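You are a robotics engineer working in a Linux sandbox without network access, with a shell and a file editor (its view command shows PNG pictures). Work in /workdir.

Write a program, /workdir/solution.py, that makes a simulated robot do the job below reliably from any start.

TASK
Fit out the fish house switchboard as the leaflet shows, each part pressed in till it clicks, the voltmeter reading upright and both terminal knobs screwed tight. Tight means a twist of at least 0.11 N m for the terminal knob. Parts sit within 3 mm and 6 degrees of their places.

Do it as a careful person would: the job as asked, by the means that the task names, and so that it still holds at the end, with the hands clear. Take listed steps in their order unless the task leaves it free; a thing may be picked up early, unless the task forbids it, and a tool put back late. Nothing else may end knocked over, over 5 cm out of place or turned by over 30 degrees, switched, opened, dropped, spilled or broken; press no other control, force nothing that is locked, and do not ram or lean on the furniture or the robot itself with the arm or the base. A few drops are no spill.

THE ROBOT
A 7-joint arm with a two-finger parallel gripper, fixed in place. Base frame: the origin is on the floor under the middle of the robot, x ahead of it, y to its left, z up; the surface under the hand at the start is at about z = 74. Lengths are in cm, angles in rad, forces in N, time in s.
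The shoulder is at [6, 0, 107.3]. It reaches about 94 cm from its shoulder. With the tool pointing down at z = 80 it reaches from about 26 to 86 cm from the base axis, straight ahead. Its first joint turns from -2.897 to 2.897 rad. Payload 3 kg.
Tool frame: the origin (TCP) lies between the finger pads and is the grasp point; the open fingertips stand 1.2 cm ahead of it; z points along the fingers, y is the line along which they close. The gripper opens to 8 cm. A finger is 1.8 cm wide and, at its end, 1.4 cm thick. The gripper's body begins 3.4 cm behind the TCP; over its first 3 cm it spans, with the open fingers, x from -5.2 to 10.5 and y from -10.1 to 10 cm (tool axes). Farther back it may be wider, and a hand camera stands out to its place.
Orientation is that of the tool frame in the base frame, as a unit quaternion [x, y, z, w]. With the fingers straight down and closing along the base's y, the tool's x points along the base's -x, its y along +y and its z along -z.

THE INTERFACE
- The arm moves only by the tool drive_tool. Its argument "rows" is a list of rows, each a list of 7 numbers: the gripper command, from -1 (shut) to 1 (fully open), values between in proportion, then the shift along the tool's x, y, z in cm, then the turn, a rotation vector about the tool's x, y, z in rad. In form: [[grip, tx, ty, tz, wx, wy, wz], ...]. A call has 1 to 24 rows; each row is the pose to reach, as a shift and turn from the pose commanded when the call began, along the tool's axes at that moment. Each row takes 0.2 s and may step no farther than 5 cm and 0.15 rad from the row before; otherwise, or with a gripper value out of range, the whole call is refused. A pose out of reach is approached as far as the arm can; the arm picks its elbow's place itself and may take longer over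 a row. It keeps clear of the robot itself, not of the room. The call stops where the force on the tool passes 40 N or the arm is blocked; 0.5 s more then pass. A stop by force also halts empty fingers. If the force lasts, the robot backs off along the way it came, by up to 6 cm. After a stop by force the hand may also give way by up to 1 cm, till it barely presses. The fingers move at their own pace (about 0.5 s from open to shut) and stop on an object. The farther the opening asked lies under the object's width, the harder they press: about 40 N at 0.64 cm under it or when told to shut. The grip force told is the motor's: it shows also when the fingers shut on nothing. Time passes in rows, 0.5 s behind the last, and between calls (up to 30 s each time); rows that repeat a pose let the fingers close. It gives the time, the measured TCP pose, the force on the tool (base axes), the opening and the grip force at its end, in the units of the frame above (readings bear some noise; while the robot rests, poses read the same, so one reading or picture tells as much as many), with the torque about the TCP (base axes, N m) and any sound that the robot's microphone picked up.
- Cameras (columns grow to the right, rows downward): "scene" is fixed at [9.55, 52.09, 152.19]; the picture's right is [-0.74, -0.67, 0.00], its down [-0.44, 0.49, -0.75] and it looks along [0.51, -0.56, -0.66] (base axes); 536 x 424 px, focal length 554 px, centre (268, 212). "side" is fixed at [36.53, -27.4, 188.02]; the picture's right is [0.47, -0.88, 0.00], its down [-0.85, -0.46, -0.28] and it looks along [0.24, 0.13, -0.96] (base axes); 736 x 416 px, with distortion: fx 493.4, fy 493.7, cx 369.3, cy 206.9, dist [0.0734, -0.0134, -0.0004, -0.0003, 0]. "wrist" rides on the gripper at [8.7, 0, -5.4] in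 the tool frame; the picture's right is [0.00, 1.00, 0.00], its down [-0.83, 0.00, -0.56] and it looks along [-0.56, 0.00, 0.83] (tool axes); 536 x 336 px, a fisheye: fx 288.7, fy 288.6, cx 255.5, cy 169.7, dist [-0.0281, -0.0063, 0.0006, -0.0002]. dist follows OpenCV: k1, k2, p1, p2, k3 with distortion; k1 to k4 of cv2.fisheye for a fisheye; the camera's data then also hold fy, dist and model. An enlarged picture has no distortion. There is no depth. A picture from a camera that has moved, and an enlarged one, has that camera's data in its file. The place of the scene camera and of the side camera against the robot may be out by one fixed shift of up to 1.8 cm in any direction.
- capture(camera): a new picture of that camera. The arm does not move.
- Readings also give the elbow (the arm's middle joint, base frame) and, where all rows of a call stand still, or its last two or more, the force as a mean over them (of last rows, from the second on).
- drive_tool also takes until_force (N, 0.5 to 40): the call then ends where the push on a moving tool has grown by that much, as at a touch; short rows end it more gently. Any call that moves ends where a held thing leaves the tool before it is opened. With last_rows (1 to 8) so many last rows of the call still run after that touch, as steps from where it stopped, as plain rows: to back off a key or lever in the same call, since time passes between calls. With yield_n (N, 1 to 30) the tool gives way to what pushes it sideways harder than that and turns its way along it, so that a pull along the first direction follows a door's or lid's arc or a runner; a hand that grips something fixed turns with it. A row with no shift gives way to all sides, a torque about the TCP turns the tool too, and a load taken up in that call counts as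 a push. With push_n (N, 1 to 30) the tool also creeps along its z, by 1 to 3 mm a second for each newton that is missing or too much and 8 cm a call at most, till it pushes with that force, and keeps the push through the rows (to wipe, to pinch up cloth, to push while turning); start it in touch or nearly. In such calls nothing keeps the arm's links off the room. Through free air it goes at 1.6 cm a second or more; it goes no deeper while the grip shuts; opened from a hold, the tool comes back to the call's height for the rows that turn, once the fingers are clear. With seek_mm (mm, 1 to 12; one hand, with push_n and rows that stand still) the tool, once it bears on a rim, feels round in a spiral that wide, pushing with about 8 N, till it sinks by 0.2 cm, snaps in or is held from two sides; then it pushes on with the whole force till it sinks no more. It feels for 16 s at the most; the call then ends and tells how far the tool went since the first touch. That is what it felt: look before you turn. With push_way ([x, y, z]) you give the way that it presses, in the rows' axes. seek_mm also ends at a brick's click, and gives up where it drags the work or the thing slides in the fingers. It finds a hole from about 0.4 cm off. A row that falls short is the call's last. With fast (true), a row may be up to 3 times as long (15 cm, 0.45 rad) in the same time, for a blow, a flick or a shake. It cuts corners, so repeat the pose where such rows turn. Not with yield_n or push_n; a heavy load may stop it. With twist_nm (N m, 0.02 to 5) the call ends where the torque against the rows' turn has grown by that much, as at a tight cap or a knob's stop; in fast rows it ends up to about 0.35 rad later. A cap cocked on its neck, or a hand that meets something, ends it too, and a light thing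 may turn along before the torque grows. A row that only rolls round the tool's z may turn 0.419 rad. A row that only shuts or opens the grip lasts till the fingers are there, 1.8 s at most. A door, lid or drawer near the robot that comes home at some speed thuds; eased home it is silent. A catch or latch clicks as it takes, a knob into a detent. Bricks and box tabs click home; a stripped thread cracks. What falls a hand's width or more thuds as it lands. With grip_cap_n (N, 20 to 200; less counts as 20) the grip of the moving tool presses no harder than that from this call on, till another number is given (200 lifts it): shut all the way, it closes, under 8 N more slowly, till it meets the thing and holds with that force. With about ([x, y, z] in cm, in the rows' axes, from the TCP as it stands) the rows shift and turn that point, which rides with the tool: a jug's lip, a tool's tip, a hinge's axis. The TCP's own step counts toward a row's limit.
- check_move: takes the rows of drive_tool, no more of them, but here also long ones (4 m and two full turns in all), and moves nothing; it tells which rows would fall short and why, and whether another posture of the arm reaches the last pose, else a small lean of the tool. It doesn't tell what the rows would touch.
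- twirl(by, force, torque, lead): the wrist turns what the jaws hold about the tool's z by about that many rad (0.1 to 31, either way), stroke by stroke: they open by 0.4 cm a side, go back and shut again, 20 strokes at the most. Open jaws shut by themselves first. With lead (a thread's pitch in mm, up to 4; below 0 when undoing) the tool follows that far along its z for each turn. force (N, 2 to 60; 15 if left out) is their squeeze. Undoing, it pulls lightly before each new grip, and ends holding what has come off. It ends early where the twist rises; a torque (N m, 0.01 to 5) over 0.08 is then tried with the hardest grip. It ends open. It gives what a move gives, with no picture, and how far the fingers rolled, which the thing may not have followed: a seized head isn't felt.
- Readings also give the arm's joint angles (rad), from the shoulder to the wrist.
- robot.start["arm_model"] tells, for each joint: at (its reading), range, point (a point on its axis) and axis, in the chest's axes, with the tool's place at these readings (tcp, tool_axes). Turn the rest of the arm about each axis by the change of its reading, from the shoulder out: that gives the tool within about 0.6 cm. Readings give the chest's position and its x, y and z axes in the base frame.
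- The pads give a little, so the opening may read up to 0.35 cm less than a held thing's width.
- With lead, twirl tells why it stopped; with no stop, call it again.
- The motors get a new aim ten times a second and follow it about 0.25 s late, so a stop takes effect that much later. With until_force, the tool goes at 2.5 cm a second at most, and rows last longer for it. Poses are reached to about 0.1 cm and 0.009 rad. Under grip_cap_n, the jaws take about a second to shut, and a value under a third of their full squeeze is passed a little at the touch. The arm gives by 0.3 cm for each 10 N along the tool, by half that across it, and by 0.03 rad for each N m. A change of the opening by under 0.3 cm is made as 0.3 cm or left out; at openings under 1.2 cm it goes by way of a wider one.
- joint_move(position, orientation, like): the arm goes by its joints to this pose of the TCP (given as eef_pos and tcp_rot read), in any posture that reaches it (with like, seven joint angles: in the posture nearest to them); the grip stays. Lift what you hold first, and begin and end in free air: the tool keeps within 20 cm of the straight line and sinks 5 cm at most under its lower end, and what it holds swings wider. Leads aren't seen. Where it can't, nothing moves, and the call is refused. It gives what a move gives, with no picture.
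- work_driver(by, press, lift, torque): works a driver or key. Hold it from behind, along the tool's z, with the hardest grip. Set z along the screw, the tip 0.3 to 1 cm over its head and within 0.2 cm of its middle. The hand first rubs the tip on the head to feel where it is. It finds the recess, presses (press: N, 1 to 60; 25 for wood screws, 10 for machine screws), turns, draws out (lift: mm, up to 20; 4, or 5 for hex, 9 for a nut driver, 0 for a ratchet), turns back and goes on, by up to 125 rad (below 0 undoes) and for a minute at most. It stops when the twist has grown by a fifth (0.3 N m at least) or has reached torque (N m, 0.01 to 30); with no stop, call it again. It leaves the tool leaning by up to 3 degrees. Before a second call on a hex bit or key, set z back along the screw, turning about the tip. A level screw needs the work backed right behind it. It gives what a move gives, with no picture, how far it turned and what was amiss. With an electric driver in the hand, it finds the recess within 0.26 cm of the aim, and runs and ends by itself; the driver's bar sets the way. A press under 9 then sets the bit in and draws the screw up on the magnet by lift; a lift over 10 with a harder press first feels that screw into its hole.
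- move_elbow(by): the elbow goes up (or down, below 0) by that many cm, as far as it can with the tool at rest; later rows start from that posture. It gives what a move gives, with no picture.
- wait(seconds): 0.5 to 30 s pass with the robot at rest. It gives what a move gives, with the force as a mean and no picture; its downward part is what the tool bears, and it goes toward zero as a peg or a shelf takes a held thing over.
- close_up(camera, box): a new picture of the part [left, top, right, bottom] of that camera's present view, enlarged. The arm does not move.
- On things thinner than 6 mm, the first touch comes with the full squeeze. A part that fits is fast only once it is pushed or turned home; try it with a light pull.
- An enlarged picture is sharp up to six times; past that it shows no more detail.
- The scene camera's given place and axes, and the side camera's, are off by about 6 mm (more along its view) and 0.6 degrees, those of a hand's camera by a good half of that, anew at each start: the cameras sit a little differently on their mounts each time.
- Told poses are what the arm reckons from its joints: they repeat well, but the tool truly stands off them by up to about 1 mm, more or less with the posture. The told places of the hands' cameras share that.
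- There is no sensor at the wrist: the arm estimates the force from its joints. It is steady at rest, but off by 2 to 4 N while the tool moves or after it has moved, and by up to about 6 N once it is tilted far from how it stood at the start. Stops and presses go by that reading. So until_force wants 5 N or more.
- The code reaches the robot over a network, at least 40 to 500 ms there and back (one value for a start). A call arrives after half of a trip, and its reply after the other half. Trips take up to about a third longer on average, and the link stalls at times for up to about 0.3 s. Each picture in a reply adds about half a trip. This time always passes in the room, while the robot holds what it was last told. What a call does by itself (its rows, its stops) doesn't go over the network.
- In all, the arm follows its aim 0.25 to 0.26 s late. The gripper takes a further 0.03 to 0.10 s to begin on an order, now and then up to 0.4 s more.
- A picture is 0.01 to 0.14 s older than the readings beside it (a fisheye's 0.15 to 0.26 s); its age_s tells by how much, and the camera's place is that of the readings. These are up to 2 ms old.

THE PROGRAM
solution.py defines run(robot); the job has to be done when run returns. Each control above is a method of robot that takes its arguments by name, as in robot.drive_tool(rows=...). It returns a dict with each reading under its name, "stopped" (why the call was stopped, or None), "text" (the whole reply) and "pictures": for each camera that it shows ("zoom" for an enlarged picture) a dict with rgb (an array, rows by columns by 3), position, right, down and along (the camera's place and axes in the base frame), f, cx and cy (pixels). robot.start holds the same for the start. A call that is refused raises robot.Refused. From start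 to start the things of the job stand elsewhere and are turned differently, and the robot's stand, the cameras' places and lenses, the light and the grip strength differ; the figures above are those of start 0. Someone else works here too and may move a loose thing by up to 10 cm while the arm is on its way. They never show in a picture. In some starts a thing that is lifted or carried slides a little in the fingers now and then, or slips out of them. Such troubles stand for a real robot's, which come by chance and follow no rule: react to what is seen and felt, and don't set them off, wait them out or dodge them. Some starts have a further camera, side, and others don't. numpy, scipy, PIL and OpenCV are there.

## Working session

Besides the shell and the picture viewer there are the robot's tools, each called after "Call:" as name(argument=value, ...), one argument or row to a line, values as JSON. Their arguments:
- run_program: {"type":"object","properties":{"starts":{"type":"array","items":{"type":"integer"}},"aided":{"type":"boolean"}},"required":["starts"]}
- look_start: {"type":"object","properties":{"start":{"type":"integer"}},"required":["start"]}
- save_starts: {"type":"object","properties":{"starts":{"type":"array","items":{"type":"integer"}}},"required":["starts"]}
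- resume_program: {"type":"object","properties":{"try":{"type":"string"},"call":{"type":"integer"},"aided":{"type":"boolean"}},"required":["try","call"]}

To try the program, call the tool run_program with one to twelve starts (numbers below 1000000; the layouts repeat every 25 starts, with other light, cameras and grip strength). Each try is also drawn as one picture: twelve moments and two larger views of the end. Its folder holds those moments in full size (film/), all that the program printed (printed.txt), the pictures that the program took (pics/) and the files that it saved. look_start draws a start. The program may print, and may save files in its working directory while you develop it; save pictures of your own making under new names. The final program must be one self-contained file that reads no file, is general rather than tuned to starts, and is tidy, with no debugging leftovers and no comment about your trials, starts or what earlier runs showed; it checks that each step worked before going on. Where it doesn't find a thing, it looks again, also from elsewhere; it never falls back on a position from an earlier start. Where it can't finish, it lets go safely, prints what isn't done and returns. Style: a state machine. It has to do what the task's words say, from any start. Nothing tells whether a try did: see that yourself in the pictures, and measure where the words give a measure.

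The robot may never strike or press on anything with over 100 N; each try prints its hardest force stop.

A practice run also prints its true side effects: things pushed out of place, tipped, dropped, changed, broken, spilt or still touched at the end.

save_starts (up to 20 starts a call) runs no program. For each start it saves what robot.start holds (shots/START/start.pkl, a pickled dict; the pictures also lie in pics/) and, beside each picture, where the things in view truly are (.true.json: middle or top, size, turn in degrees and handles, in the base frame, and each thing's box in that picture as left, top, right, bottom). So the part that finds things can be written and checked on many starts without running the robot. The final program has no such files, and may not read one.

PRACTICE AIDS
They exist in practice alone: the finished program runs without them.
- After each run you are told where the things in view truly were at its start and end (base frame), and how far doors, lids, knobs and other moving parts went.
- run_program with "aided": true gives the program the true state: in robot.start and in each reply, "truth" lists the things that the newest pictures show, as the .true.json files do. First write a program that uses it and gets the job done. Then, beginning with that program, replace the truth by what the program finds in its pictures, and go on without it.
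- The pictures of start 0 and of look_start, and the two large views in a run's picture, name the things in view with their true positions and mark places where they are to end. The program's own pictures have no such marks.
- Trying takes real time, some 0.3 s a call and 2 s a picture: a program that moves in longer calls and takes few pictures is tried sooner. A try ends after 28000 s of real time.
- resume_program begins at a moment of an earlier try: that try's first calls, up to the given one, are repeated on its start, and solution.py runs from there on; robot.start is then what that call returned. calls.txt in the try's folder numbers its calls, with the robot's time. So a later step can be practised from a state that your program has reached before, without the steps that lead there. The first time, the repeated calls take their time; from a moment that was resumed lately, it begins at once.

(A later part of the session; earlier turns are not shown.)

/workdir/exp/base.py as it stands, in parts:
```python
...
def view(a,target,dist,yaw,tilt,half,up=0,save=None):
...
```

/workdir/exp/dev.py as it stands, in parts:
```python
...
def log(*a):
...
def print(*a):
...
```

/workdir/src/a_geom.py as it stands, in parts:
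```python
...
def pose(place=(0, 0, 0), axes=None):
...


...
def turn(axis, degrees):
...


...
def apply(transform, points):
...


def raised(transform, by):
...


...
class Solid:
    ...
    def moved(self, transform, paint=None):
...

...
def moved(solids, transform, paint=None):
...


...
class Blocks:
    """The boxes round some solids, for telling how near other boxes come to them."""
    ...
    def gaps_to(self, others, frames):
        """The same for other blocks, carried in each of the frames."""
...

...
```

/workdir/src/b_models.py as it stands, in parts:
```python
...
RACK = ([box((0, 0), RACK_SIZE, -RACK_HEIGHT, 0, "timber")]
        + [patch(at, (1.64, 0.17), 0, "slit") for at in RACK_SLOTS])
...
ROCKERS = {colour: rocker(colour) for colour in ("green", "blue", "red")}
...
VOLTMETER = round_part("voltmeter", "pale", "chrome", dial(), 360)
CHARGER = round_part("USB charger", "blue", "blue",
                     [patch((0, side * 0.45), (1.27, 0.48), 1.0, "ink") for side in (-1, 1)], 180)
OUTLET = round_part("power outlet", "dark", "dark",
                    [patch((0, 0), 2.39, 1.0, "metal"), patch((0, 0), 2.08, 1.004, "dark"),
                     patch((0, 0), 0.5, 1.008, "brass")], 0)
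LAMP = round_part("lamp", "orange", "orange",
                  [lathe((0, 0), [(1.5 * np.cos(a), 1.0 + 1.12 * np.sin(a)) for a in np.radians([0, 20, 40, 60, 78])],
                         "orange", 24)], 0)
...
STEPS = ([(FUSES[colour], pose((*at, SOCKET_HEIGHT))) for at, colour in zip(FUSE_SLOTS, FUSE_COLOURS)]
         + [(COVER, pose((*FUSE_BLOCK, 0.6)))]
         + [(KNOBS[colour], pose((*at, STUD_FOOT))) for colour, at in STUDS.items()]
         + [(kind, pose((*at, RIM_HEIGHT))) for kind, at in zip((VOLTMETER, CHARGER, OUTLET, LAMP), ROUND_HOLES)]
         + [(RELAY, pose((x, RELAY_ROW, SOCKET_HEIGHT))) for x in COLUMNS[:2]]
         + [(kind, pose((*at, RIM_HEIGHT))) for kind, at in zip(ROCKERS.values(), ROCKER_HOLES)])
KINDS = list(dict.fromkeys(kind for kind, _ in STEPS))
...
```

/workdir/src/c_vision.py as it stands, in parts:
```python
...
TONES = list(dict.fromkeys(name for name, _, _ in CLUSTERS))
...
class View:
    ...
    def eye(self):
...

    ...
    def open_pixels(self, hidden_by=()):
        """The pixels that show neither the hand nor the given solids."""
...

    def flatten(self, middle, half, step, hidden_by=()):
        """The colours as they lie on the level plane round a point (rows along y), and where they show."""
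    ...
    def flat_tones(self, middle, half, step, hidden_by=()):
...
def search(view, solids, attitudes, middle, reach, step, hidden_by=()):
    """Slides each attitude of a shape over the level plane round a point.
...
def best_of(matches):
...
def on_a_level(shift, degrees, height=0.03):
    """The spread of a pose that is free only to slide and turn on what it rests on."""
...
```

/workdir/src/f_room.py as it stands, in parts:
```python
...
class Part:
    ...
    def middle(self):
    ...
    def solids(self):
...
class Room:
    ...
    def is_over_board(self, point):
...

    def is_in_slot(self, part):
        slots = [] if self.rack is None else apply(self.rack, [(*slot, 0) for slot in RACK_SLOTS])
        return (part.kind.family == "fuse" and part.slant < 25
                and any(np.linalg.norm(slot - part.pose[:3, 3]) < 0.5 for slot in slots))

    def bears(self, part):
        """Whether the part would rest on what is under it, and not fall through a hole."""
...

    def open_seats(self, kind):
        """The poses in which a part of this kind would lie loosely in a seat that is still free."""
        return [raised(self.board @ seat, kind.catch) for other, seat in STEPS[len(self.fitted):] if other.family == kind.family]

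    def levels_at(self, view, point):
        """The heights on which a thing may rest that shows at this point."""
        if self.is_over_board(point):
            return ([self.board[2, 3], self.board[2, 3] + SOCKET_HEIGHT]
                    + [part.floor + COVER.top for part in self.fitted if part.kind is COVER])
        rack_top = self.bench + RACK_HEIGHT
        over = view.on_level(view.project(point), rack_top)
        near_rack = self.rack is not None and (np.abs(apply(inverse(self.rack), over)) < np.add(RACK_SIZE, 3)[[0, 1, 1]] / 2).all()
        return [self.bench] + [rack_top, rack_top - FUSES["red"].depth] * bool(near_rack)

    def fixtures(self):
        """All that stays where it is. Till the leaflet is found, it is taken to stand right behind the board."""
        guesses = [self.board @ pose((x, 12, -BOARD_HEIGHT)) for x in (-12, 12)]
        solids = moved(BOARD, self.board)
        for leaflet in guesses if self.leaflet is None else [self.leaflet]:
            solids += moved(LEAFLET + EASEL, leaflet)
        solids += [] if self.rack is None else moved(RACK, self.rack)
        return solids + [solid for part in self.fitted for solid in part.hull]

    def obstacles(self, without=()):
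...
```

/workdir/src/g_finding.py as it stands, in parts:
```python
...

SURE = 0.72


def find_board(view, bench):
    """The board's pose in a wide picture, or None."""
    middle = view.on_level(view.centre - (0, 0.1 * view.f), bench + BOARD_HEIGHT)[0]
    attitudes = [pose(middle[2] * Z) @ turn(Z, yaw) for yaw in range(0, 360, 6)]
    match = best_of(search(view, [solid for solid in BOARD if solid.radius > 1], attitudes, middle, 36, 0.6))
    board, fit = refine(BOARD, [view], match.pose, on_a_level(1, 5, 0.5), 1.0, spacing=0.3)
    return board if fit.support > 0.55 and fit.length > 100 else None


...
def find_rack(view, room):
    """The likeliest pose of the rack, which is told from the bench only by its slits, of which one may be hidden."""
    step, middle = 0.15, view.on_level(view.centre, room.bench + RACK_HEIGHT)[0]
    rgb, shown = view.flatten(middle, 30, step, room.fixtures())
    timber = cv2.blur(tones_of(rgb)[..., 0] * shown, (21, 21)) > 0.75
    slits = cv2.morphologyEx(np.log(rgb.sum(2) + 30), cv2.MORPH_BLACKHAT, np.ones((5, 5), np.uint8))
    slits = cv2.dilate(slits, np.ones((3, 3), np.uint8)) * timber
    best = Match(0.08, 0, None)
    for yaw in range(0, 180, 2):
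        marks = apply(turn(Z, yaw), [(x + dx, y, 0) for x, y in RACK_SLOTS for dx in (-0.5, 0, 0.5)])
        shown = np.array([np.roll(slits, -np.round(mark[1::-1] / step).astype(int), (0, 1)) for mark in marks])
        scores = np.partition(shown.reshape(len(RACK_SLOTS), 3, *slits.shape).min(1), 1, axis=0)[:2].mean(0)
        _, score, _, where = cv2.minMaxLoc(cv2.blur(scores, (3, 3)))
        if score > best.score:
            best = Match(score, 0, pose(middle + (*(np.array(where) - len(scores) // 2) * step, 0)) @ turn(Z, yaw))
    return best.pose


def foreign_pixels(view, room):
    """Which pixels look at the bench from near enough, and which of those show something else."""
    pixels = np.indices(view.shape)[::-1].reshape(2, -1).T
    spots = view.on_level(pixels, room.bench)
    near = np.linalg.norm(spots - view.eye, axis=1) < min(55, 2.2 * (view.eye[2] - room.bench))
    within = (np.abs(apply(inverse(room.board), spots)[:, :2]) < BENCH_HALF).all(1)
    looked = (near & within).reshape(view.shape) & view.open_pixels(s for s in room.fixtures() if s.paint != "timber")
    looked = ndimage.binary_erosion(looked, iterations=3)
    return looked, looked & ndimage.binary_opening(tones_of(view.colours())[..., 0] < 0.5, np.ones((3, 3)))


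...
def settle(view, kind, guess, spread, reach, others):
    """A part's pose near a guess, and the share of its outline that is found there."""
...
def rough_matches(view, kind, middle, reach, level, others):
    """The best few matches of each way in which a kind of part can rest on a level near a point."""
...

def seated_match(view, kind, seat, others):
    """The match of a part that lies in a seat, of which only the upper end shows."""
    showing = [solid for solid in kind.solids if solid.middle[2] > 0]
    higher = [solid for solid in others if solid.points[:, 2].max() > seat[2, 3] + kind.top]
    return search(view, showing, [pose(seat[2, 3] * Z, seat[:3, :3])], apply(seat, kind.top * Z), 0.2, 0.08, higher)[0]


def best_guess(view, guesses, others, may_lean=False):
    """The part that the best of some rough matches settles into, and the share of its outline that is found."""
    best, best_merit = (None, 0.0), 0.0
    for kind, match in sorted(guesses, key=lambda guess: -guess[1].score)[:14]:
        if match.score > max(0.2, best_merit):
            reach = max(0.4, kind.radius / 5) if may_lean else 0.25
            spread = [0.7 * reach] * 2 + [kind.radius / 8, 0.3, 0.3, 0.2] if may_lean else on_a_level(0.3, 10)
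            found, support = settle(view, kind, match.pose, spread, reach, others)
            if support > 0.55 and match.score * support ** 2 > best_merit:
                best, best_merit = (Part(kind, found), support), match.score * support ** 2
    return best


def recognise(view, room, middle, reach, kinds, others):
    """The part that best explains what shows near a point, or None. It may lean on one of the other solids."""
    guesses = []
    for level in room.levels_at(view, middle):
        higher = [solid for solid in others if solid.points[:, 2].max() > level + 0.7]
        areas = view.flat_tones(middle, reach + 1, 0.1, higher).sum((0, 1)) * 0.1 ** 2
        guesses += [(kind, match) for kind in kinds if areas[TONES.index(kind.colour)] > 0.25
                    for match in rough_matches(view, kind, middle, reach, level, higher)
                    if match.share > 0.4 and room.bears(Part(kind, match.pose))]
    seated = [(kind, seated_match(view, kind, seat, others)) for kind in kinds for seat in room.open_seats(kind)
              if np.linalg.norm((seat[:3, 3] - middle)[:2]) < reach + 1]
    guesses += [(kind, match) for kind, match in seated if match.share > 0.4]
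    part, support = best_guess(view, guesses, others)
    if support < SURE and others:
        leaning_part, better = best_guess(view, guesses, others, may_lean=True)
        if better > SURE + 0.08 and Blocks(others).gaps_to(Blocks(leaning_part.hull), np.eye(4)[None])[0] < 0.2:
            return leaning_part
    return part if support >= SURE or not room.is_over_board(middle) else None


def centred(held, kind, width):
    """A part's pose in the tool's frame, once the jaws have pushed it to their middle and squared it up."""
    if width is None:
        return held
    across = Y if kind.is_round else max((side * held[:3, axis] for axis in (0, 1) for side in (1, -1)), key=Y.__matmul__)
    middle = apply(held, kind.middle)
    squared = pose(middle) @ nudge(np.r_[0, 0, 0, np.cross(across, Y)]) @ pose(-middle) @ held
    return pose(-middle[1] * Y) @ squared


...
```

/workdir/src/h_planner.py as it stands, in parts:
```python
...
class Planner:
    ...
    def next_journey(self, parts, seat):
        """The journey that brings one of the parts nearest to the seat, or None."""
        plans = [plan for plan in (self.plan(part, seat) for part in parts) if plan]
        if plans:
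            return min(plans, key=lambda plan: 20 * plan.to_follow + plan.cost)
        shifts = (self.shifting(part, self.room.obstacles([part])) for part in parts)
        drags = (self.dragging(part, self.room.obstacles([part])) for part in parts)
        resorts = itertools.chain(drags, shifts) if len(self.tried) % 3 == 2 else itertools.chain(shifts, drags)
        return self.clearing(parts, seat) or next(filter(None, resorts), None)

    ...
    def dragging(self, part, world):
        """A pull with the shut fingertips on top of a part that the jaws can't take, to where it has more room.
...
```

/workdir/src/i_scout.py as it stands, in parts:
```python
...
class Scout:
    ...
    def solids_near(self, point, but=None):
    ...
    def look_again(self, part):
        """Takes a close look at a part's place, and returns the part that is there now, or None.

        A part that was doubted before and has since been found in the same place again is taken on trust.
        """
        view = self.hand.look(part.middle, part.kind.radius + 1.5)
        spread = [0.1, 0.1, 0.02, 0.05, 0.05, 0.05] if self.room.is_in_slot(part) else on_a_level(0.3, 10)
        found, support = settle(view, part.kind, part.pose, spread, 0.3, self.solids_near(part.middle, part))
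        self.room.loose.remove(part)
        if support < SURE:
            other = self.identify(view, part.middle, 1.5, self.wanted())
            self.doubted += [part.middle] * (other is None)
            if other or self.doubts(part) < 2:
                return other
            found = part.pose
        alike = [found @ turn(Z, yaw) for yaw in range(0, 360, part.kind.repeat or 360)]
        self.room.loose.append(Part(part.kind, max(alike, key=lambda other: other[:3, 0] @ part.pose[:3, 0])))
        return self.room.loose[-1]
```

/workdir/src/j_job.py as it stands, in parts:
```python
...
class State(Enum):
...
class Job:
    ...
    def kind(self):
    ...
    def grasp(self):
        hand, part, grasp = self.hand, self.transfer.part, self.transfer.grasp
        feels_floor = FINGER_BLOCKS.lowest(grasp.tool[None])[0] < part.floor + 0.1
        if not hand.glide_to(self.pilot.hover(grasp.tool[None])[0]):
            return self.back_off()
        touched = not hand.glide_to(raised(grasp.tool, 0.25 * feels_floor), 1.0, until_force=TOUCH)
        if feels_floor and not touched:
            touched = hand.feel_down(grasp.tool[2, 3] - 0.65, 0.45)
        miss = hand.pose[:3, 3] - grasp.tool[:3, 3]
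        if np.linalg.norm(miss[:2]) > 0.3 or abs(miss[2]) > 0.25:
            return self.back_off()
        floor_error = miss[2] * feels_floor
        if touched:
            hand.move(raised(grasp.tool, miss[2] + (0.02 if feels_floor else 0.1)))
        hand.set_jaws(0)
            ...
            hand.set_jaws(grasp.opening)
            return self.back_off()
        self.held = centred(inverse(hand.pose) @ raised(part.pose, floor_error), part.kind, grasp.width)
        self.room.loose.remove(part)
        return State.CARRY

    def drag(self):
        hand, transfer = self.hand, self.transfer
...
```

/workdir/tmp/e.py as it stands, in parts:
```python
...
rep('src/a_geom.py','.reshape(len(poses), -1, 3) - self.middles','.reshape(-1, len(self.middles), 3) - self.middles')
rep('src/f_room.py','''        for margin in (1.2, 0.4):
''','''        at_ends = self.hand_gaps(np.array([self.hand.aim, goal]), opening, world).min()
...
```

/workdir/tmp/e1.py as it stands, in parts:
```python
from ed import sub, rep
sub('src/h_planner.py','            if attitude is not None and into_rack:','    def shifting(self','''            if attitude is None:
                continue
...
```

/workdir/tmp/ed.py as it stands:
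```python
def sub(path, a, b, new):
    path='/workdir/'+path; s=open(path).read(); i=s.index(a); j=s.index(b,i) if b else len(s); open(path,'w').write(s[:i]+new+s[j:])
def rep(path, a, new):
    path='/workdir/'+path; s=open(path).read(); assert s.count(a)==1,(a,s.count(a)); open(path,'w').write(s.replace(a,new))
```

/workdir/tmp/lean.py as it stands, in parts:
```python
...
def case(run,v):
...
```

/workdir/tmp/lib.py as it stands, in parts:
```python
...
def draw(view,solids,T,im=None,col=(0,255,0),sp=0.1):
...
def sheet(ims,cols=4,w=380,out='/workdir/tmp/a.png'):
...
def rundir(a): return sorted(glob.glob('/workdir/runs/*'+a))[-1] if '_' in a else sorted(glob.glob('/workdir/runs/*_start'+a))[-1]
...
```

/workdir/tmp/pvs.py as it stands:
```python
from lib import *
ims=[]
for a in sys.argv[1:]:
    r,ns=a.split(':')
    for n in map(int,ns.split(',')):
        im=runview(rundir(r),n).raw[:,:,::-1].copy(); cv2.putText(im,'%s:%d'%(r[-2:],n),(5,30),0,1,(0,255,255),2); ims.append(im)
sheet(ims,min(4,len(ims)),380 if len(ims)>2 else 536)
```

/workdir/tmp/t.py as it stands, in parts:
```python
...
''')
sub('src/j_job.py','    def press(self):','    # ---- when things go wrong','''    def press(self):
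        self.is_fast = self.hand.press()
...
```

```bash
cd /workdir/tmp && python - <<'EOF'
from ed import sub, rep
rep('src/g_finding.py','rgb, shown = view.flatten(middle, 30, step, room.fixtures())','rgb, shown = view.flatten(middle, 30, step, room.fixtures(rack=False))')
rep('src/g_finding.py','view.open_pixels(s for s in room.fixtures() if s.paint != "timber")','view.open_pixels(room.fixtures(rack=False))')
rep('src/f_room.py','def fixtures(self):','def fixtures(self, rack=True):')
rep('src/f_room.py','solids += [] if self.rack is None else moved(RACK, self.rack)','solids += moved(RACK, self.rack) if rack and self.rack is not None else []')
sub('src/f_room.py','    def open_seats','    def levels_at','''    def open_seats(self, kind):
        """The free seats into which a part of this kind may fall."""
        return [self.board @ seat for other, seat in STEPS[len(self.fitted):] if other.family == kind.family]

''')
sub('src/g_finding.py','def seated_match','def best_guess','''def seated_matches(view, kind, seat, others):
    """The best matches of a part that lies loosely in a seat, or is lodged askew in its mouth."""
    higher = [solid for solid in others if solid.points[:, 2].max() > seat[2, 3] + kind.top]
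    showing = [solid for solid in kind.solids if solid.middle[2] > 0]
    mouth = pose(seat[2, 3] * Z, seat[:3, :3])
    yield search(view, showing, [raised(mouth, kind.catch)], apply(seat, kind.top * Z), 0.2, 0.08, higher)[0]
    for lean, sunk in LODGINGS.get(kind.family, ()):
        attitudes = [raised(mouth, -sunk) @ turn(turn(Z, yaw)[:3, 0], lean) @ pose(kind.depth * Z) for yaw in range(0, 360, 30)]
        yield best_of(search(view, kind.solids, attitudes, apply(seat, kind.depth * Z), 0.4, 0.08, higher))


''')
rep('src/g_finding.py','''    seated = [(kind, seated_match(view, kind, seat, others)) for kind in kinds for seat in room.open_seats(kind)
              if np.linalg.norm((seat[:3, 3] - middle)[:2]) < reach + 1]
    guesses += [(kind, match) for kind, match in seated if match.share > 0.4]
''','''    guesses += [(kind, match) for kind in kinds for seat in room.open_seats(kind)
                if np.linalg.norm((seat[:3, 3] - middle)[:2]) < reach + 1
                for match in seated_matches(view, kind, seat, others) if match.share > 0.4]
''')
rep('src/g_finding.py','SURE = 0.72\n','''SURE = 0.72

# How far a dropped part leans, and how deep its foot lies, where it is lodged in the mouth of a hole.
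LODGINGS = {"round": ((14, 0.5), (28, 0.5)), "rocker": ((8, 1.0), (14, 0.5))}
''')
EOF
grep -h "rack fit" ../runs/040*/log.txt | awk '{for(i=1;i<=NF;i++) if($i=="len") print $(i-1)}' | sort -n | awk '{a[NR]=$1} END{print NR,a[1],a[2],a[3],a[5],a[10],a[int(NR/2)]}'
FIRST=3 python rec.py 041_start51:168,467,827 041_start53:81,302 041_start54:155 040_start109:73; sed -n 1,40p lib.py
```

```text
116 0.34 0.41 0.54 0.59 0.65 0.86
041_start51 168 ['voltmeter'] None 2.5s
041_start51 467 ['voltmeter', 'USB charger'] None 3.6s
041_start51 827 ['green rocker', 'blue rocker', 'red rocker'] ('red rocker', array([57.8 ,  8.14, 79.78]), 53, np.float64(77.58)) 2.2s
041_start53 81 ['voltmeter'] None 2.4s
041_start53 302 ['USB charger', 'power outlet'] ('power outlet', array([69.81, 12.55, 79.69]), 54, np.float64(77.6)) 2.6s
041_start54 155 ['blue rocker'] None 0.9s
040_start109 73 ['red fuse', 'yellow fuse', 'blue fuse'] None 1.3s
import pickle,sys,glob,time,json
sys.path.insert(0,'/workdir/tmp')
from mont import mont
from truths import truth
for f in sorted(glob.glob('/workdir/src/*.py')): exec(compile(open(f).read(),f,'exec'))
np.set_printoptions(precision=2,suppress=True,linewidth=200)
PAL={'wood':(90,130,170),'red':(0,0,255),'orange':(0,128,255),'yellow':(0,255,255),'green':(0,200,0),'blue':(255,0,0),'dark':(0,0,0),'pale':(255,255,255)}
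def toneimg(t): return (t@np.array([PAL[k] for k in TONES])).astype(np.uint8)
def draw(view,solids,T,im=None,col=(0,255,0),sp=0.1):
    im=view.raw[:,:,::-1].copy() if im is None else im
    P,_,_=outline(solids,apply(inverse(T),view.eye),sp)
    for q in view.project(apply(T,P)):
        if np.abs(q).max()<2000: cv2.circle(im,tuple((q*16).astype(int)),8,col,-1,cv2.LINE_AA,4)
    return im
def mkview(rec,lens):
    name,raw,f,centre,told,opening=rec[:6]
    v=View(dict(rgb=raw,f=f,cx=centre[0]+.5,cy=centre[1]+.5,right=told[:3,0],down=told[:3,1],along=told[:3,2],position=told[:3,3]),lens,opening); v.name=name; return v
def load(path):
    D=pickle.load(open(path,'rb')); L=Lens(D['seating'],D['gains']); D['lens']=L; D['V']=[mkview(r,L) for r in D['views']]; return D
def loadrun(d,name='survey.pkl'):
    D=pickle.load(open(f'{d}/{name}','rb')); L=Lens(D['seating'],D['gains']); D['lens']=L
    files=sorted(glob.glob(f'{d}/pics/*zoom*.png'),key=lambda f:int(f.split('/')[-1].split('_')[0])); assert len(files)==len(D['views']),(len(files),len(D['views']))
    D['V']=[mkview((r[0],cv2.imread(f)[:,:,::-1].copy(),*r[2:]),L) for r,f in zip(D['views'],files)]
    D['room']=Room(D['board'],D['leaflet'],D['rack']); return D
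class Rb: Refused=Exception
def state(path):
    class U(pickle.Unpickler):
        def persistent_load(s,p): return KINDS[p[1]] if p[0]=='kind' else None if p[0]=='robot' else globals()[p[1]]
    j=U(open(path,'rb')).load()[0]
    if j.planner: j.planner.__dict__.setdefault('tried',[])
    return j
def state_at(d,call,kind='choose'):
    return state([f for f in sorted(glob.glob(d+'/st_*'+kind+'.pkl')) if int(f.split('st_')[-1][:4])<=call][-1])
def picfiles(d): return sorted(glob.glob(f'{d}/pics/*zoom*.png'),key=lambda f:int(f.split('/')[-1].split('_')[0]))
def runview(d,n):
    V=pickle.load(open(d+'/views.pkl','rb')); r=V[n]; F=picfiles(d)
    return mkview((r[0],cv2.imread(F[n+len(F)-len(V)])[:,:,::-1].copy(),*r[2:6]),Lens(r[6],r[7]))
def sheet(ims,cols=4,w=380,out='/workdir/tmp/a.png'):
    ims=[cv2.resize(i,(w,w*i.shape[0]//i.shape[1]),interpolation=cv2.INTER_AREA) for i in ims]; ims+=[ims[0]*0]*(-len(ims)%cols)
    cv2.imwrite(out,np.vstack([np.hstack(ims[i:i+cols]) for i in range(0,len(ims),cols)]))
```

View /workdir/tmp/a.png

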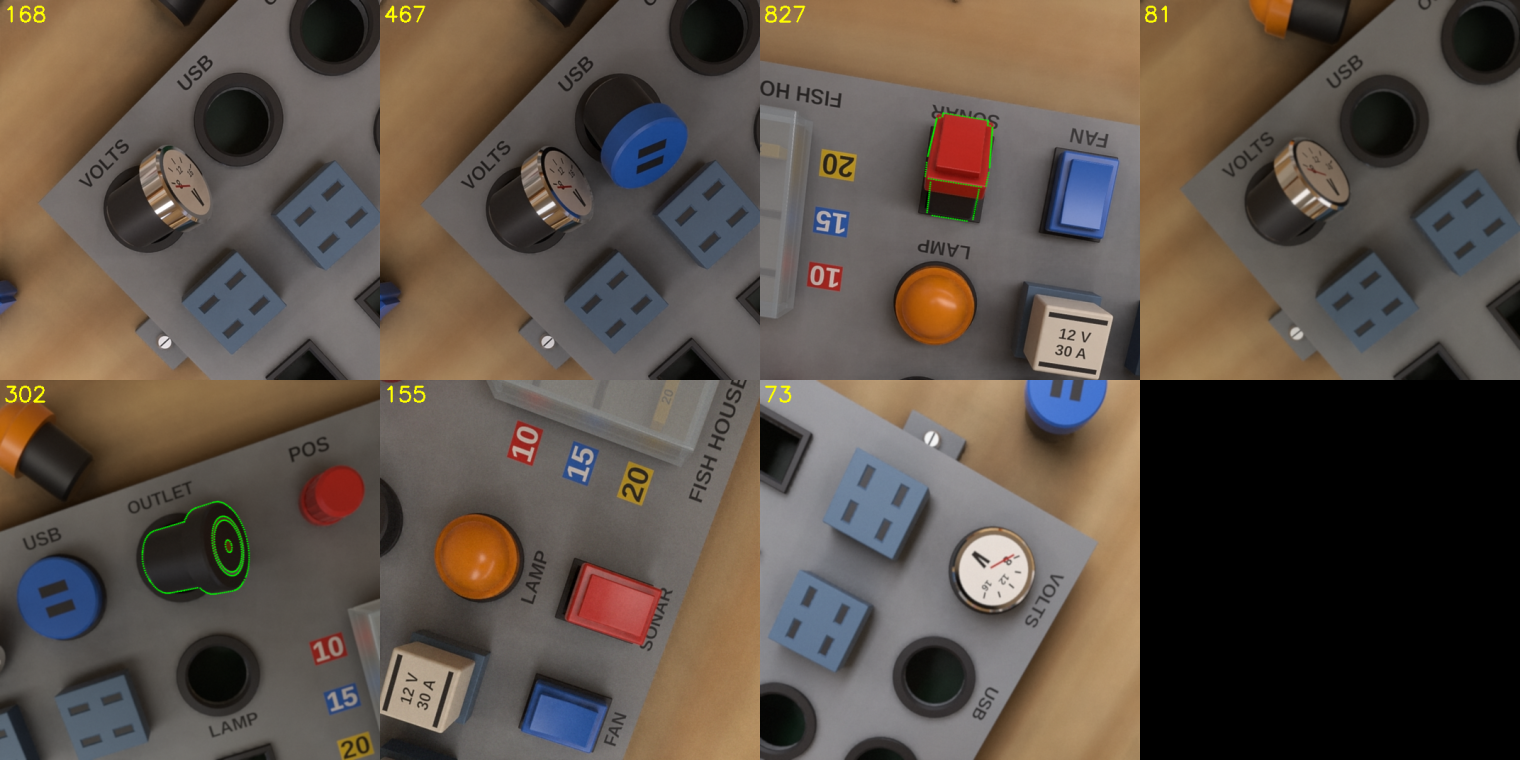

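```bash
cd /workdir/tmp && python - <<'EOF'
from ed import sub, rep
sub('src/g_finding.py','    for lean, sunk in LODGINGS','def best_guess','''    for lean, height in LODGINGS.get(kind.family, ()):
        attitudes = [raised(mouth, height) @ turn(turn(Z, yaw)[:3, 0], lean) @ pose(-kind.middle) for yaw in range(0, 360, 15)]
        yield best_of(search(view, kind.solids, attitudes, apply(seat, (height + 0.5) * Z), 0.8, 0.08, higher))


''')
sub('src/g_finding.py','# How far a dropped part leans','def find_board','''# How far a dropped part leans where it is lodged in the mouth of a hole, and how high over that its middle lies.
LODGINGS = {"round": ((25, 1.1), (50, 1.1)), "rocker": ((10, 0.7), (15, 1.1))}


''')
EOF
cat > lodged.py <<'EOF'
from lean import *
C=[('041_start51',168,VOLTMETER,(69.7,19.0,79.5)),('041_start51',467,CHARGER,(69.2,14,79.5)),('041_start51',827,ROCKERS['red'],(57.7,8.1,79.1)),('041_start53',81,VOLTMETER,(69.3,24.2,79.5)),('041_start53',302,OUTLET,(69.7,12.5,79.5)),('041_start54',155,ROCKERS['red'],(57.2,-24.6,79.5))]
ims=[]
for r,v,kind,tr in C:
    V,j,p,h=case(r,v); room=j.room; others=j.scout.solids_near(p)
    room.open_seats=lambda k:[room.board@s for o,s in STEPS if o.family==k.family and not any(np.linalg.norm((f.pose-room.board@s)[:3,3])<1 for f in room.fitted)]
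    seat=min(room.open_seats(kind),key=lambda s:np.linalg.norm(s[:3,3]-tr))
    if len(sys.argv)>1:
      for m in seated_matches(V,kind,seat,others):
        reach=max(0.4,kind.radius/5); T,s=settle(V,kind,m.pose,[0.7*reach]*2+[kind.radius/8,.3,.3,.2],reach,others); P=Part(kind,T)
        print('    %.1f %.2f sl%.0f -> sl%.0f s%.2f'%(m.score,m.share,Part(kind,m.pose).slant,P.slant,s),P.middle-tr)
    t=time.time(); part=recognise(V,room,p,6,[kind],others); im=V.raw[:,:,::-1].copy()
    print(r,v,kind.name,None if part is None else (part.middle-tr,round(part.slant)),'%.1f'%(time.time()-t))
    ims.append(draw(V,kind.solids,part.pose,im) if part else im)
sheet(ims,3,460)
EOF
FIRST=3 python lodged.py v
```

```text
    4.8 0.37 sl0 -> sl2 s0.40 [ 0.13  0.5  -1.6 ]
    9.2 0.63 sl25 -> sl40 s0.49 [0.07 0.11 0.05]
    11.8 0.79 sl50 -> sl56 s0.47 [0.07 0.11 0.47]
041_start51 168 voltmeter None 2.5
    4.4 0.32 sl0 -> sl11 s0.35 [ 0.5  -0.09 -1.48]
    8.6 0.51 sl25 -> sl24 s0.26 [-0.34  0.67 -0.01]
    13.5 0.79 sl50 -> sl55 s0.96 [0.07 0.01 0.15]
041_start51 467 USB charger (array([0.07, 0.01, 0.15]), 55) 1.0
    8.5 0.76 sl0 -> sl6 s0.56 [-0.15  0.03 -0.25]
    10.6 0.87 sl10 -> sl29 s0.70 [-0.09 -0.19  0.06]
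    10.8 0.83 sl15 -> sl16 s0.63 [ 0.05 -0.08  0.4 ]
041_start51 827 red rocker None 1.5
    5.5 0.43 sl0 -> sl12 s0.45 [ 0.25  0.38 -1.52]
    9.6 0.65 sl25 -> sl44 s0.36 [ 0.69 -0.03  0.51]
    11.7 0.79 sl50 -> sl63 s0.76 [ 0.56 -0.19  0.44]
041_start53 81 voltmeter None 2.5
    11.0 0.76 sl0 -> sl12 s0.31 [ 0.07  0.93 -1.56]
    12.9 0.76 sl25 -> sl24 s0.35 [-0.32  0.32  0.08]
    14.9 0.86 sl50 -> sl54 s0.86 [0.11 0.05 0.13]
041_start53 302 power outlet (array([0.11, 0.05, 0.13]), 54) 1.9
    0.3 0.03 sl0 -> sl7 s0.00 [-0.03 -0.11 -0.77]
    0.8 0.07 sl10 -> sl13 s0.60 [ 0.04 -0.15 -0.41]
    1.1 0.09 sl15 -> sl55 s0.67 [ 0.76 -0.7   0.05]
041_start54 155 red rocker None 0.6
```

```bash
cd /workdir/tmp && cat > lodged2.py <<'EOF'
from lean import *
C=[('041_start51',168,VOLTMETER,(69.7,19.0,79.5)),('041_start51',467,CHARGER,(69.2,14,79.5)),('041_start51',827,ROCKERS['red'],(57.7,8.1,79.1)),('041_start53',81,VOLTMETER,(69.3,24.2,79.5)),('041_start53',302,OUTLET,(69.7,12.5,79.5)),('041_start54',155,ROCKERS['red'],(57.2,-24.6,79.5))]
LOD={'round':((0,-0.65,0),(55,1.1,0.55)),'rocker':((0,0.35,0),(8,0.7,0.25),(12,1.1,0.2))}
def matches(view,kind,seat,others):
    higher=[s for s in others if s.points[:,2].max()>seat[2,3]+kind.top]
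    for lean,height,aside in LOD[kind.family][1:]:
        att=[pose(seat[2,3]*Z,seat[:3,:3])@turn(Z,yaw)@pose((aside,0,height))@turn(Y,lean)@turn(Z,-yaw)@pose(-kind.middle) for yaw in range(0,360,10)]
        yield best_of(search(view,kind.solids,att,apply(seat,(height+.5)*Z),0.1,0.08,higher))
ims=[]
for r,v,kind,tr in C:
    V,j,p,h=case(r,v); room=j.room; others=j.scout.solids_near(p)
    seats=[room.board@s for o,s in STEPS if o.family==kind.family]
    seat=min(seats,key=lambda s:np.linalg.norm(s[:3,3]-tr)); im=V.raw[:,:,::-1].copy()
    for m in matches(V,kind,seat,others):
        T,s=settle(V,kind,m.pose,[.1,.1,.1,.08,.08,.1],0.25,others); P=Part(kind,T)
        print(r,v,kind.name,'%.1f %.2f sl%.0f -> sl%.0f s%.2f'%(m.score,m.share,Part(kind,m.pose).slant,P.slant,s),P.middle-tr)
    ims.append(draw(V,kind.solids,T,im))
    for k in KINDS:
      for s2 in [room.board@s for o,s in STEPS if o.family==k.family in LOD]:
        if np.linalg.norm((s2[:3,3]-p)[:2])<7 and np.linalg.norm(s2[:2,3]-seat[:2,3])>1:
          for m in matches(V,k,s2,others):
            if m.share>.4:
                T,s=settle(V,k,m.pose,[.1,.1,.1,.08,.08,.1],0.25,others); print('      other',k.name,'%.2f s%.2f'%(m.share,s),end=';')
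    print()
sheet(ims,3,460)
EOF
FIRST=3 python lodged2.py
```

```text
041_start51 168 voltmeter 12.1 0.82 sl55 -> sl61 s0.87 [ 0.03 -0.04  0.08]
      other voltmeter 0.71 s0.22;      other power outlet 0.62 s0.20;
041_start51 467 USB charger 15.8 0.92 sl55 -> sl54 s0.96 [0.05 0.01 0.  ]
      other voltmeter 0.80 s0.43;      other power outlet 0.48 s0.56;
041_start51 827 red rocker 10.3 0.85 sl8 -> sl9 s0.54 [-0.05  0.04 -0.01]
041_start51 827 red rocker 10.2 0.82 sl12 -> sl14 s0.61 [0.06 0.1  0.41]

041_start53 81 voltmeter 12.1 0.83 sl55 -> sl59 s0.49 [ 0.62 -0.13  0.09]
      other voltmeter 0.69 s0.24;      other power outlet 0.64 s0.29;
041_start53 302 power outlet 15.5 0.91 sl55 -> sl54 s0.85 [0.12 0.03 0.02]
      other voltmeter 0.72 s0.18;      other power outlet 0.62 s0.19;
041_start54 155 red rocker 0.2 0.01 sl8 -> sl5 s0.89 [ 0.06 -0.13 -0.41]
041_start54 155 red rocker 0.6 0.06 sl12 -> sl12 s0.40 [ 0.07 -0.09 -0.  ]
```

View /workdir/tmp/a.png

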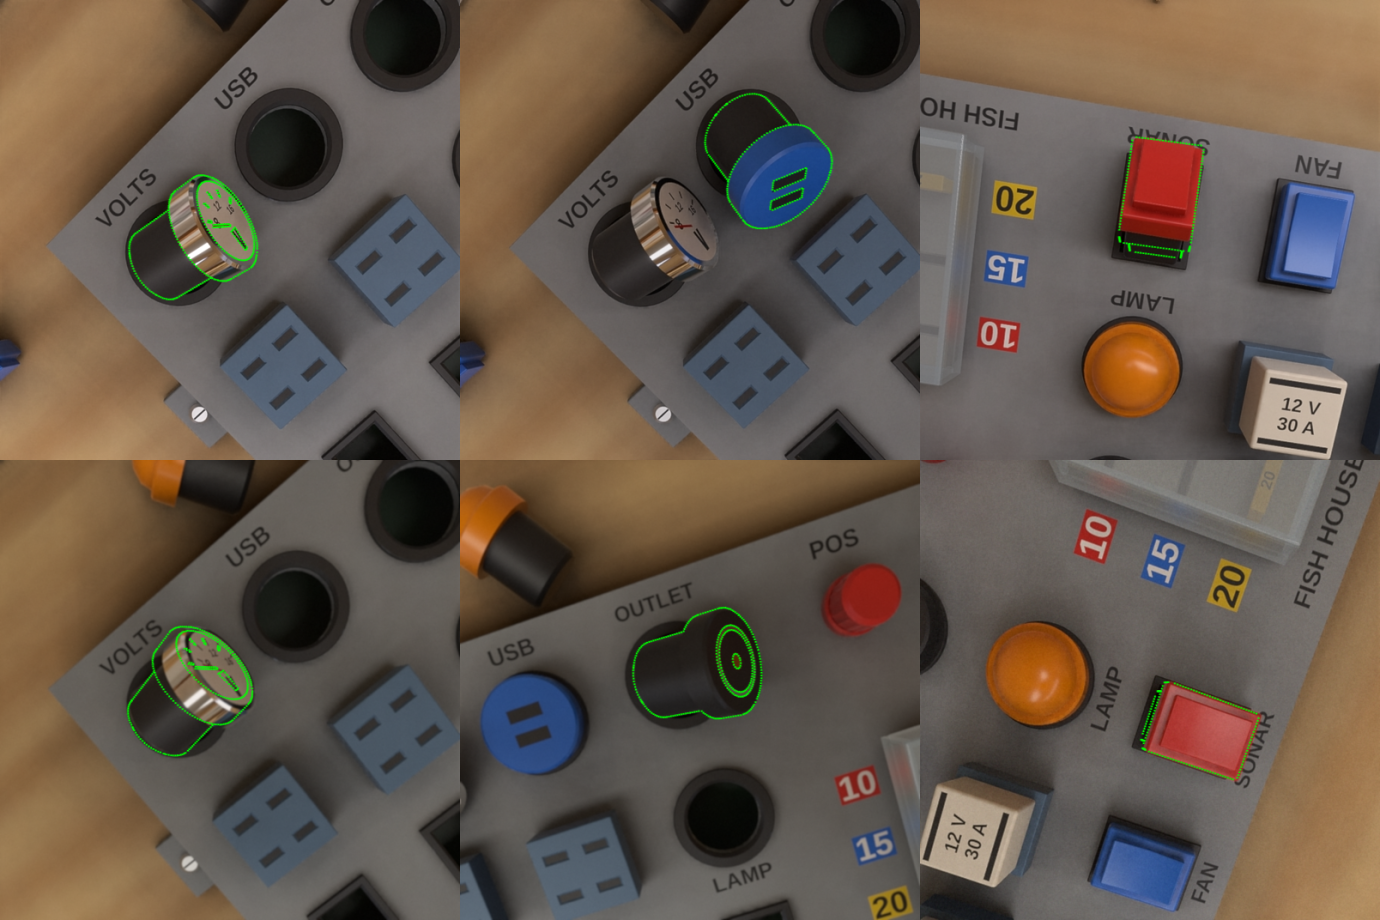

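```bash
cd /workdir/tmp && python - <<'EOF'
from ed import sub, rep
sub('src/g_finding.py','# How far a dropped part leans','def find_board','''# How a dropped part lodges in the mouth of a hole: its lean, and how far aside of and over that mouth its middle lies.
LODGINGS = {"round": ((56, 0.55, 1.1),), "rocker": ((8, 0.25, 0.7), (12, 0.2, 1.1))}


''')
sub('src/g_finding.py','    for lean, height in LODGINGS','def centred','''    for lean, aside, height in LODGINGS.get(kind.family, ()):
        lodged = pose((aside, 0, height)) @ turn(Y, lean)
        attitudes = [mouth @ turn(Z, yaw) @ lodged @ turn(Z, -yaw) @ pose(-kind.middle) for yaw in range(0, 360, 10)]
        yield best_of(search(view, kind.solids, attitudes, apply(seat, (height + 0.5) * Z), 0.1, 0.08, higher))


def best_guess(view, guesses, others, lean=0.002):
    """The part that the best of some rough matches settles into, and the share of its outline that is found.

    It is free to lean by about that many rad from the way it was guessed to rest.
    """
    best, best_merit = (None, 0.0), 0.0
    for kind, match in sorted(guesses, key=lambda guess: -guess[1].score)[:14]:
        if match.score > max(0.2, best_merit):
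            reach = max(0.4, kind.radius / 5) if lean > 0.1 else 0.25
            spread = [max(0.3, 0.7 * reach)] * 2 + [max(0.03, 0.42 * lean * kind.radius), lean, lean, 0.18]
            found, support = settle(view, kind, match.pose, spread, reach, others)
            if support > 0.55 and match.score * support ** 2 > best_merit:
                best, best_merit = (Part(kind, found), support), match.score * support ** 2
    return best


def recognise(view, room, middle, reach, kinds, others):
    """The part that best explains what shows near a point, or None. It may lean on one of the other solids."""
    guesses = []
    for level in room.levels_at(view, middle):
        higher = [solid for solid in others if solid.points[:, 2].max() > level + 0.7]
        areas = view.flat_tones(middle, reach + 1, 0.1, higher).sum((0, 1)) * 0.1 ** 2
        guesses += [(kind, match) for kind in kinds if areas[TONES.index(kind.colour)] > 0.25
                    for match in rough_matches(view, kind, middle, reach, level, higher)
                    if match.share > 0.4 and room.bears(Part(kind, match.pose))]
    part, support = best_guess(view, guesses, others)
    in_seats = [(kind, match) for kind in kinds for seat in room.open_seats(kind)
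                if np.linalg.norm((seat[:3, 3] - middle)[:2]) < reach + 1
                for match in seated_matches(view, kind, seat, others) if match.share > 0.55]
    seated_part, seated_support = best_guess(view, in_seats, others, lean=0.08)
    if seated_support > max(support - 0.1, SURE - 0.12):
        return seated_part
    if support < SURE and others:
        leaning_part, better = best_guess(view, guesses, others, lean=0.3)
        if better > SURE + 0.08 and Blocks(others).gaps_to(Blocks(leaning_part.hull), np.eye(4)[None])[0] < 0.2:
            return leaning_part
    return part if support >= SURE or not room.is_over_board(middle) else None


''')
rep('src/i_scout.py','''        spread = [0.1, 0.1, 0.02, 0.05, 0.05, 0.05] if self.room.is_in_slot(part) else on_a_level(0.3, 10)
''','''        spread = [0.1, 0.1, 0.02, 0.05, 0.05, 0.05] if self.room.is_in_slot(part) else on_a_level(0.3, 10)
''')
rep('src/j_job.py','''        self.room.loose.remove(part)
        return State.CARRY
''','''        self.room.loose.remove(part)
        is_on_its_stud = part.kind.family == "knob" and np.linalg.norm((part.pose - self.transfer.goal)[:3, 3]) < part.kind.entry
        return State.SCREW if is_on_its_stud else State.CARRY
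''')
rep('src/h_planner.py','''        drags = (self.dragging(part, self.room.obstacles([part])) for part in parts)
''','''        drags = (self.dragging(part, self.room.obstacles([part])) for part in parts if not self.room.is_on_rack(part))
''')
rep('src/f_room.py','''    def is_in_slot(self, part):''','''    def is_on_rack(self, part):
        return part.floor > self.bench + 0.5 and not self.is_over_board(part.middle)

    def is_in_slot(self, part):''')
EOF
sed -i 's/^    if len(sys.argv)>1:/    if 0:/' lodged.py; FIRST=3 python lodged.py; python rec.py 040_start109:73,77,106,110; FIRST=3 python - <<'EOF'
from lean import *
import re
# all board looks of the failed searches: how many would now find the lodged part?
for r,a,b,kind,tr in (('041_start51',723,1320,VOLTMETER,(69.7,19.0,79.5)),('041_start53',415,831,VOLTMETER,(69.3,24.2,79.5)),('041_start51',2420,3031,ROCKERS['red'],(57.7,8.1,79.1)),('041_start57',826,1241,LAMP,(68.5,.8,80.3))):
    L=open(rundir(r)+'/log.txt').read(); out=[]
    for m in [m for m in re.finditer(r'c(\d+) look v(\d+) \[.*?\] 8\n',L) if a<int(m[1])<b][:22]:
        V,j,p,h=case(r,int(m[2])); room=j.room
        if np.linalg.norm((p-tr)[:2])>9: continue
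        room.open_seats=lambda k:[room.board@s for o,s in STEPS if o.family==k.family and not any(np.linalg.norm((f.pose-room.board@s)[:3,3])<1 for f in room.fitted)]
        part=recognise(V,room,p,6,[kind],j.scout.solids_near(p)); out.append((m[2],None if part is None else ((part.middle-tr).round(1).tolist(),round(part.slant))))
    print(r,kind.name,out)
EOF
```

```text
041_start51 168 voltmeter (array([ 0.03, -0.04,  0.06]), 61) 1.3
041_start51 467 USB charger (array([ 0.05,  0.01, -0.01]), 54) 0.7
041_start51 827 red rocker (array([0.04, 0.1 , 0.39]), 13) 1.0
041_start53 81 voltmeter None 1.7
041_start53 302 power outlet (array([0.12, 0.03, 0.02]), 54) 0.9
041_start54 155 red rocker None 0.6
040_start109 73 ['voltmeter'] ('voltmeter', array([69.89, -0.47, 77.88]), 2, np.float64(76.04)) 1.3s
040_start109 77 ['voltmeter'] None 1.9s
040_start109 106 ['voltmeter'] None 1.5s
040_start109 110 ['voltmeter', 'USB charger', 'power outlet'] None 4.0s
041_start51 voltmeter [('168', ([0.0, -0.0, 0.1], 61)), ('209', None), ('309', None), ('432', None)]
041_start53 voltmeter [('81', None), ('123', None), ('199', None), ('270', None)]
041_start51 red rocker [('827', ([0.0, 0.1, 0.4], 13)), ('864', ([0.1, -0.0, 0.4], 12)), ('974', ([0.1, 0.1, 0.4], 14)), ('1078', ([-0.0, -0.0, -0.0], 8))]
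041_start57 lamp [('167', None), ('171', None), ('212', None), ('214', None), ('269', None), ('271', None), ('336', None)]
```

```bash
cd /workdir/tmp && python pvs.py 041_start51:209,309 041_start53:123,199 041_start57:167,171,212,214
```

```text
(no output)
```

View /workdir/tmp/a.png

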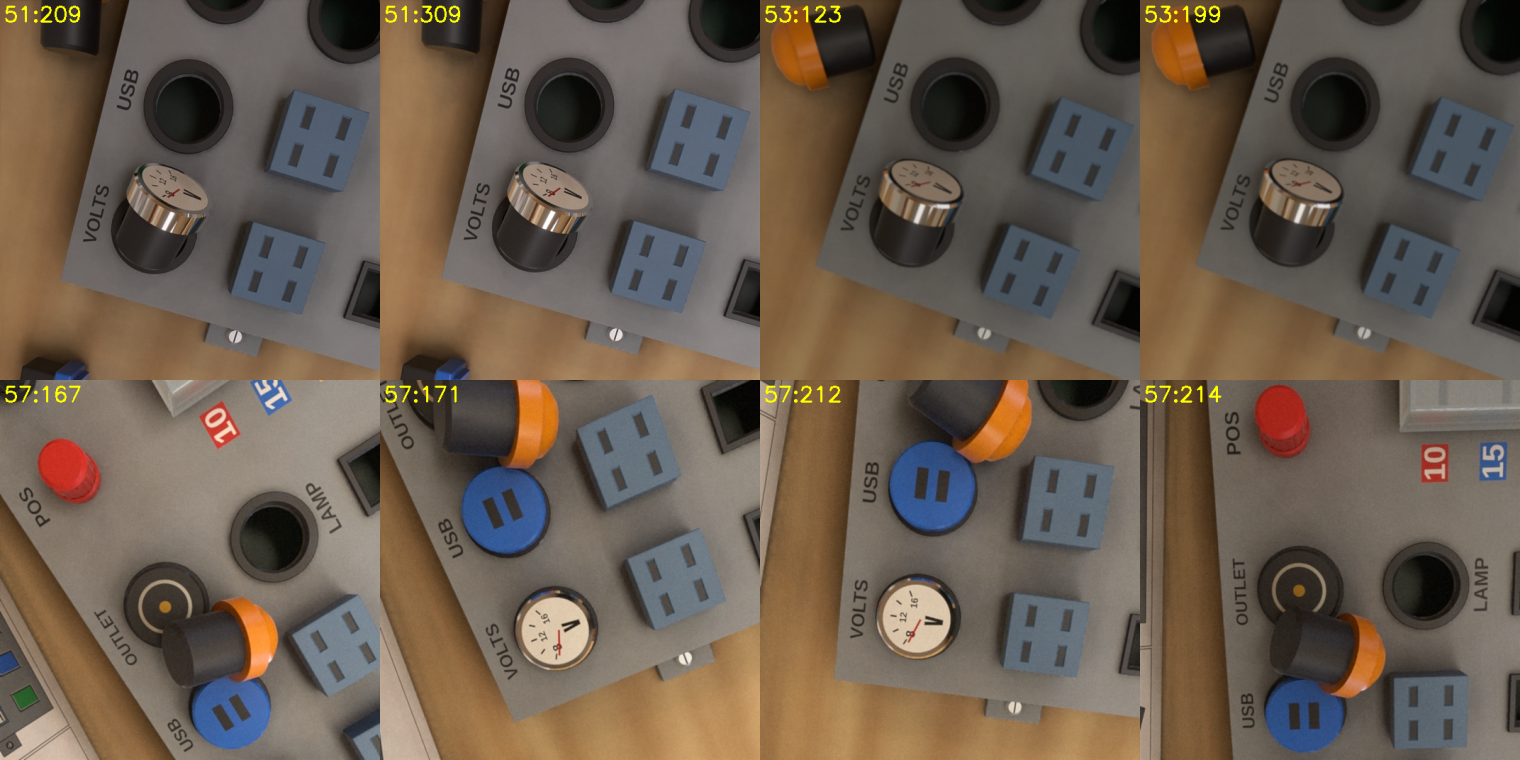

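```bash
cd /workdir/tmp && cat > dbg.py <<'EOF'
from lean import *
def dbg(r,v,kind,tr,reach=6):
    view,j,middle,h=case(r,v); room=j.room; others=j.scout.solids_near(middle); ims=[]; G=[]
    for level in room.levels_at(view, middle):
        higher = [solid for solid in others if solid.points[:, 2].max() > level + 0.7]
        for m in rough_matches(view, kind, middle, reach, level, higher): G.append((m,level))
    for m,level in sorted(G,key=lambda g:-g[0].score)[:6]:
        P=Part(kind,m.pose); rr=max(.4,kind.radius/5); T,s=settle(view,kind,m.pose,[.7*rr]*2+[kind.radius/8,.3,.3,.2],rr,others); Q=Part(kind,T)
        print(v,'lev %.1f score %.1f share %.2f sl%.0f bears %d'%(level,m.score,m.share,P.slant,room.bears(P)),P.middle-tr,'-> sl%.0f s%.2f'%(Q.slant,s),Q.middle-tr)
        ims.append(draw(view,kind.solids,T,draw(view,kind.solids,m.pose,col=(0,0,255))))
    return ims
if __name__=='__main__':
    sheet(dbg('041_start57',167,LAMP,(68.5,.8,80.3))+dbg('041_start57',214,LAMP,(68.5,.8,80.3)),6,250)
EOF
FIRST=3 python dbg.py
```

```text
167 lev 79.6 score 8.3 share 0.47 sl81 bears 0 [ 0.03 -0.39  1.01] -> sl72 s0.46 [-0.02 -0.2   0.55]
167 lev 81.2 score 6.8 share 0.39 sl81 bears 0 [-0.39 -0.72  2.61] -> sl102 s0.39 [-0.35 -0.89  2.65]
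167 lev 81.2 score 5.8 share 0.34 sl81 bears 0 [ 0.14 -1.04  2.61] -> sl64 s0.32 [ 0.09 -0.94  2.8 ]
167 lev 78.2 score 5.7 share 0.33 sl81 bears 1 [-0.07 -0.06 -0.39] -> sl76 s0.50 [-0.06 -0.06 -0.32]
167 lev 79.6 score 5.3 share 0.31 sl81 bears 0 [-2.83 -1.45  1.01] -> sl88 s0.33 [-2.97 -1.51  1.29]
167 lev 78.2 score 5.3 share 0.31 sl81 bears 1 [-2.93 -1.65 -0.39] -> sl84 s0.32 [-2.95 -1.84 -0.1 ]
214 lev 79.6 score 9.3 share 0.53 sl81 bears 0 [ 0.06 -0.38  1.01] -> sl68 s0.53 [-0.05 -0.18  0.42]
214 lev 81.2 score 7.9 share 0.45 sl81 bears 0 [-0.36 -0.7   2.61] -> sl102 s0.43 [-0.31 -0.85  2.65]
214 lev 78.2 score 6.5 share 0.38 sl81 bears 1 [-0.06 -0.05 -0.39] -> sl77 s0.63 [-0.05 -0.01 -0.27]
214 lev 79.6 score 6.1 share 0.35 sl81 bears 0 [-2.8  -1.44  1.01] -> sl77 s0.40 [-3.01 -1.44  1.32]
214 lev 78.2 score 6.1 share 0.35 sl81 bears 1 [-2.81 -0.69 -0.39] -> sl90 s0.36 [-3.06 -0.72 -0.44]
214 lev 81.2 score 5.9 share 0.34 sl81 bears 0 [-2.48 -1.45  2.61] -> sl84 s0.31 [-2.85 -1.4   2.42]
```

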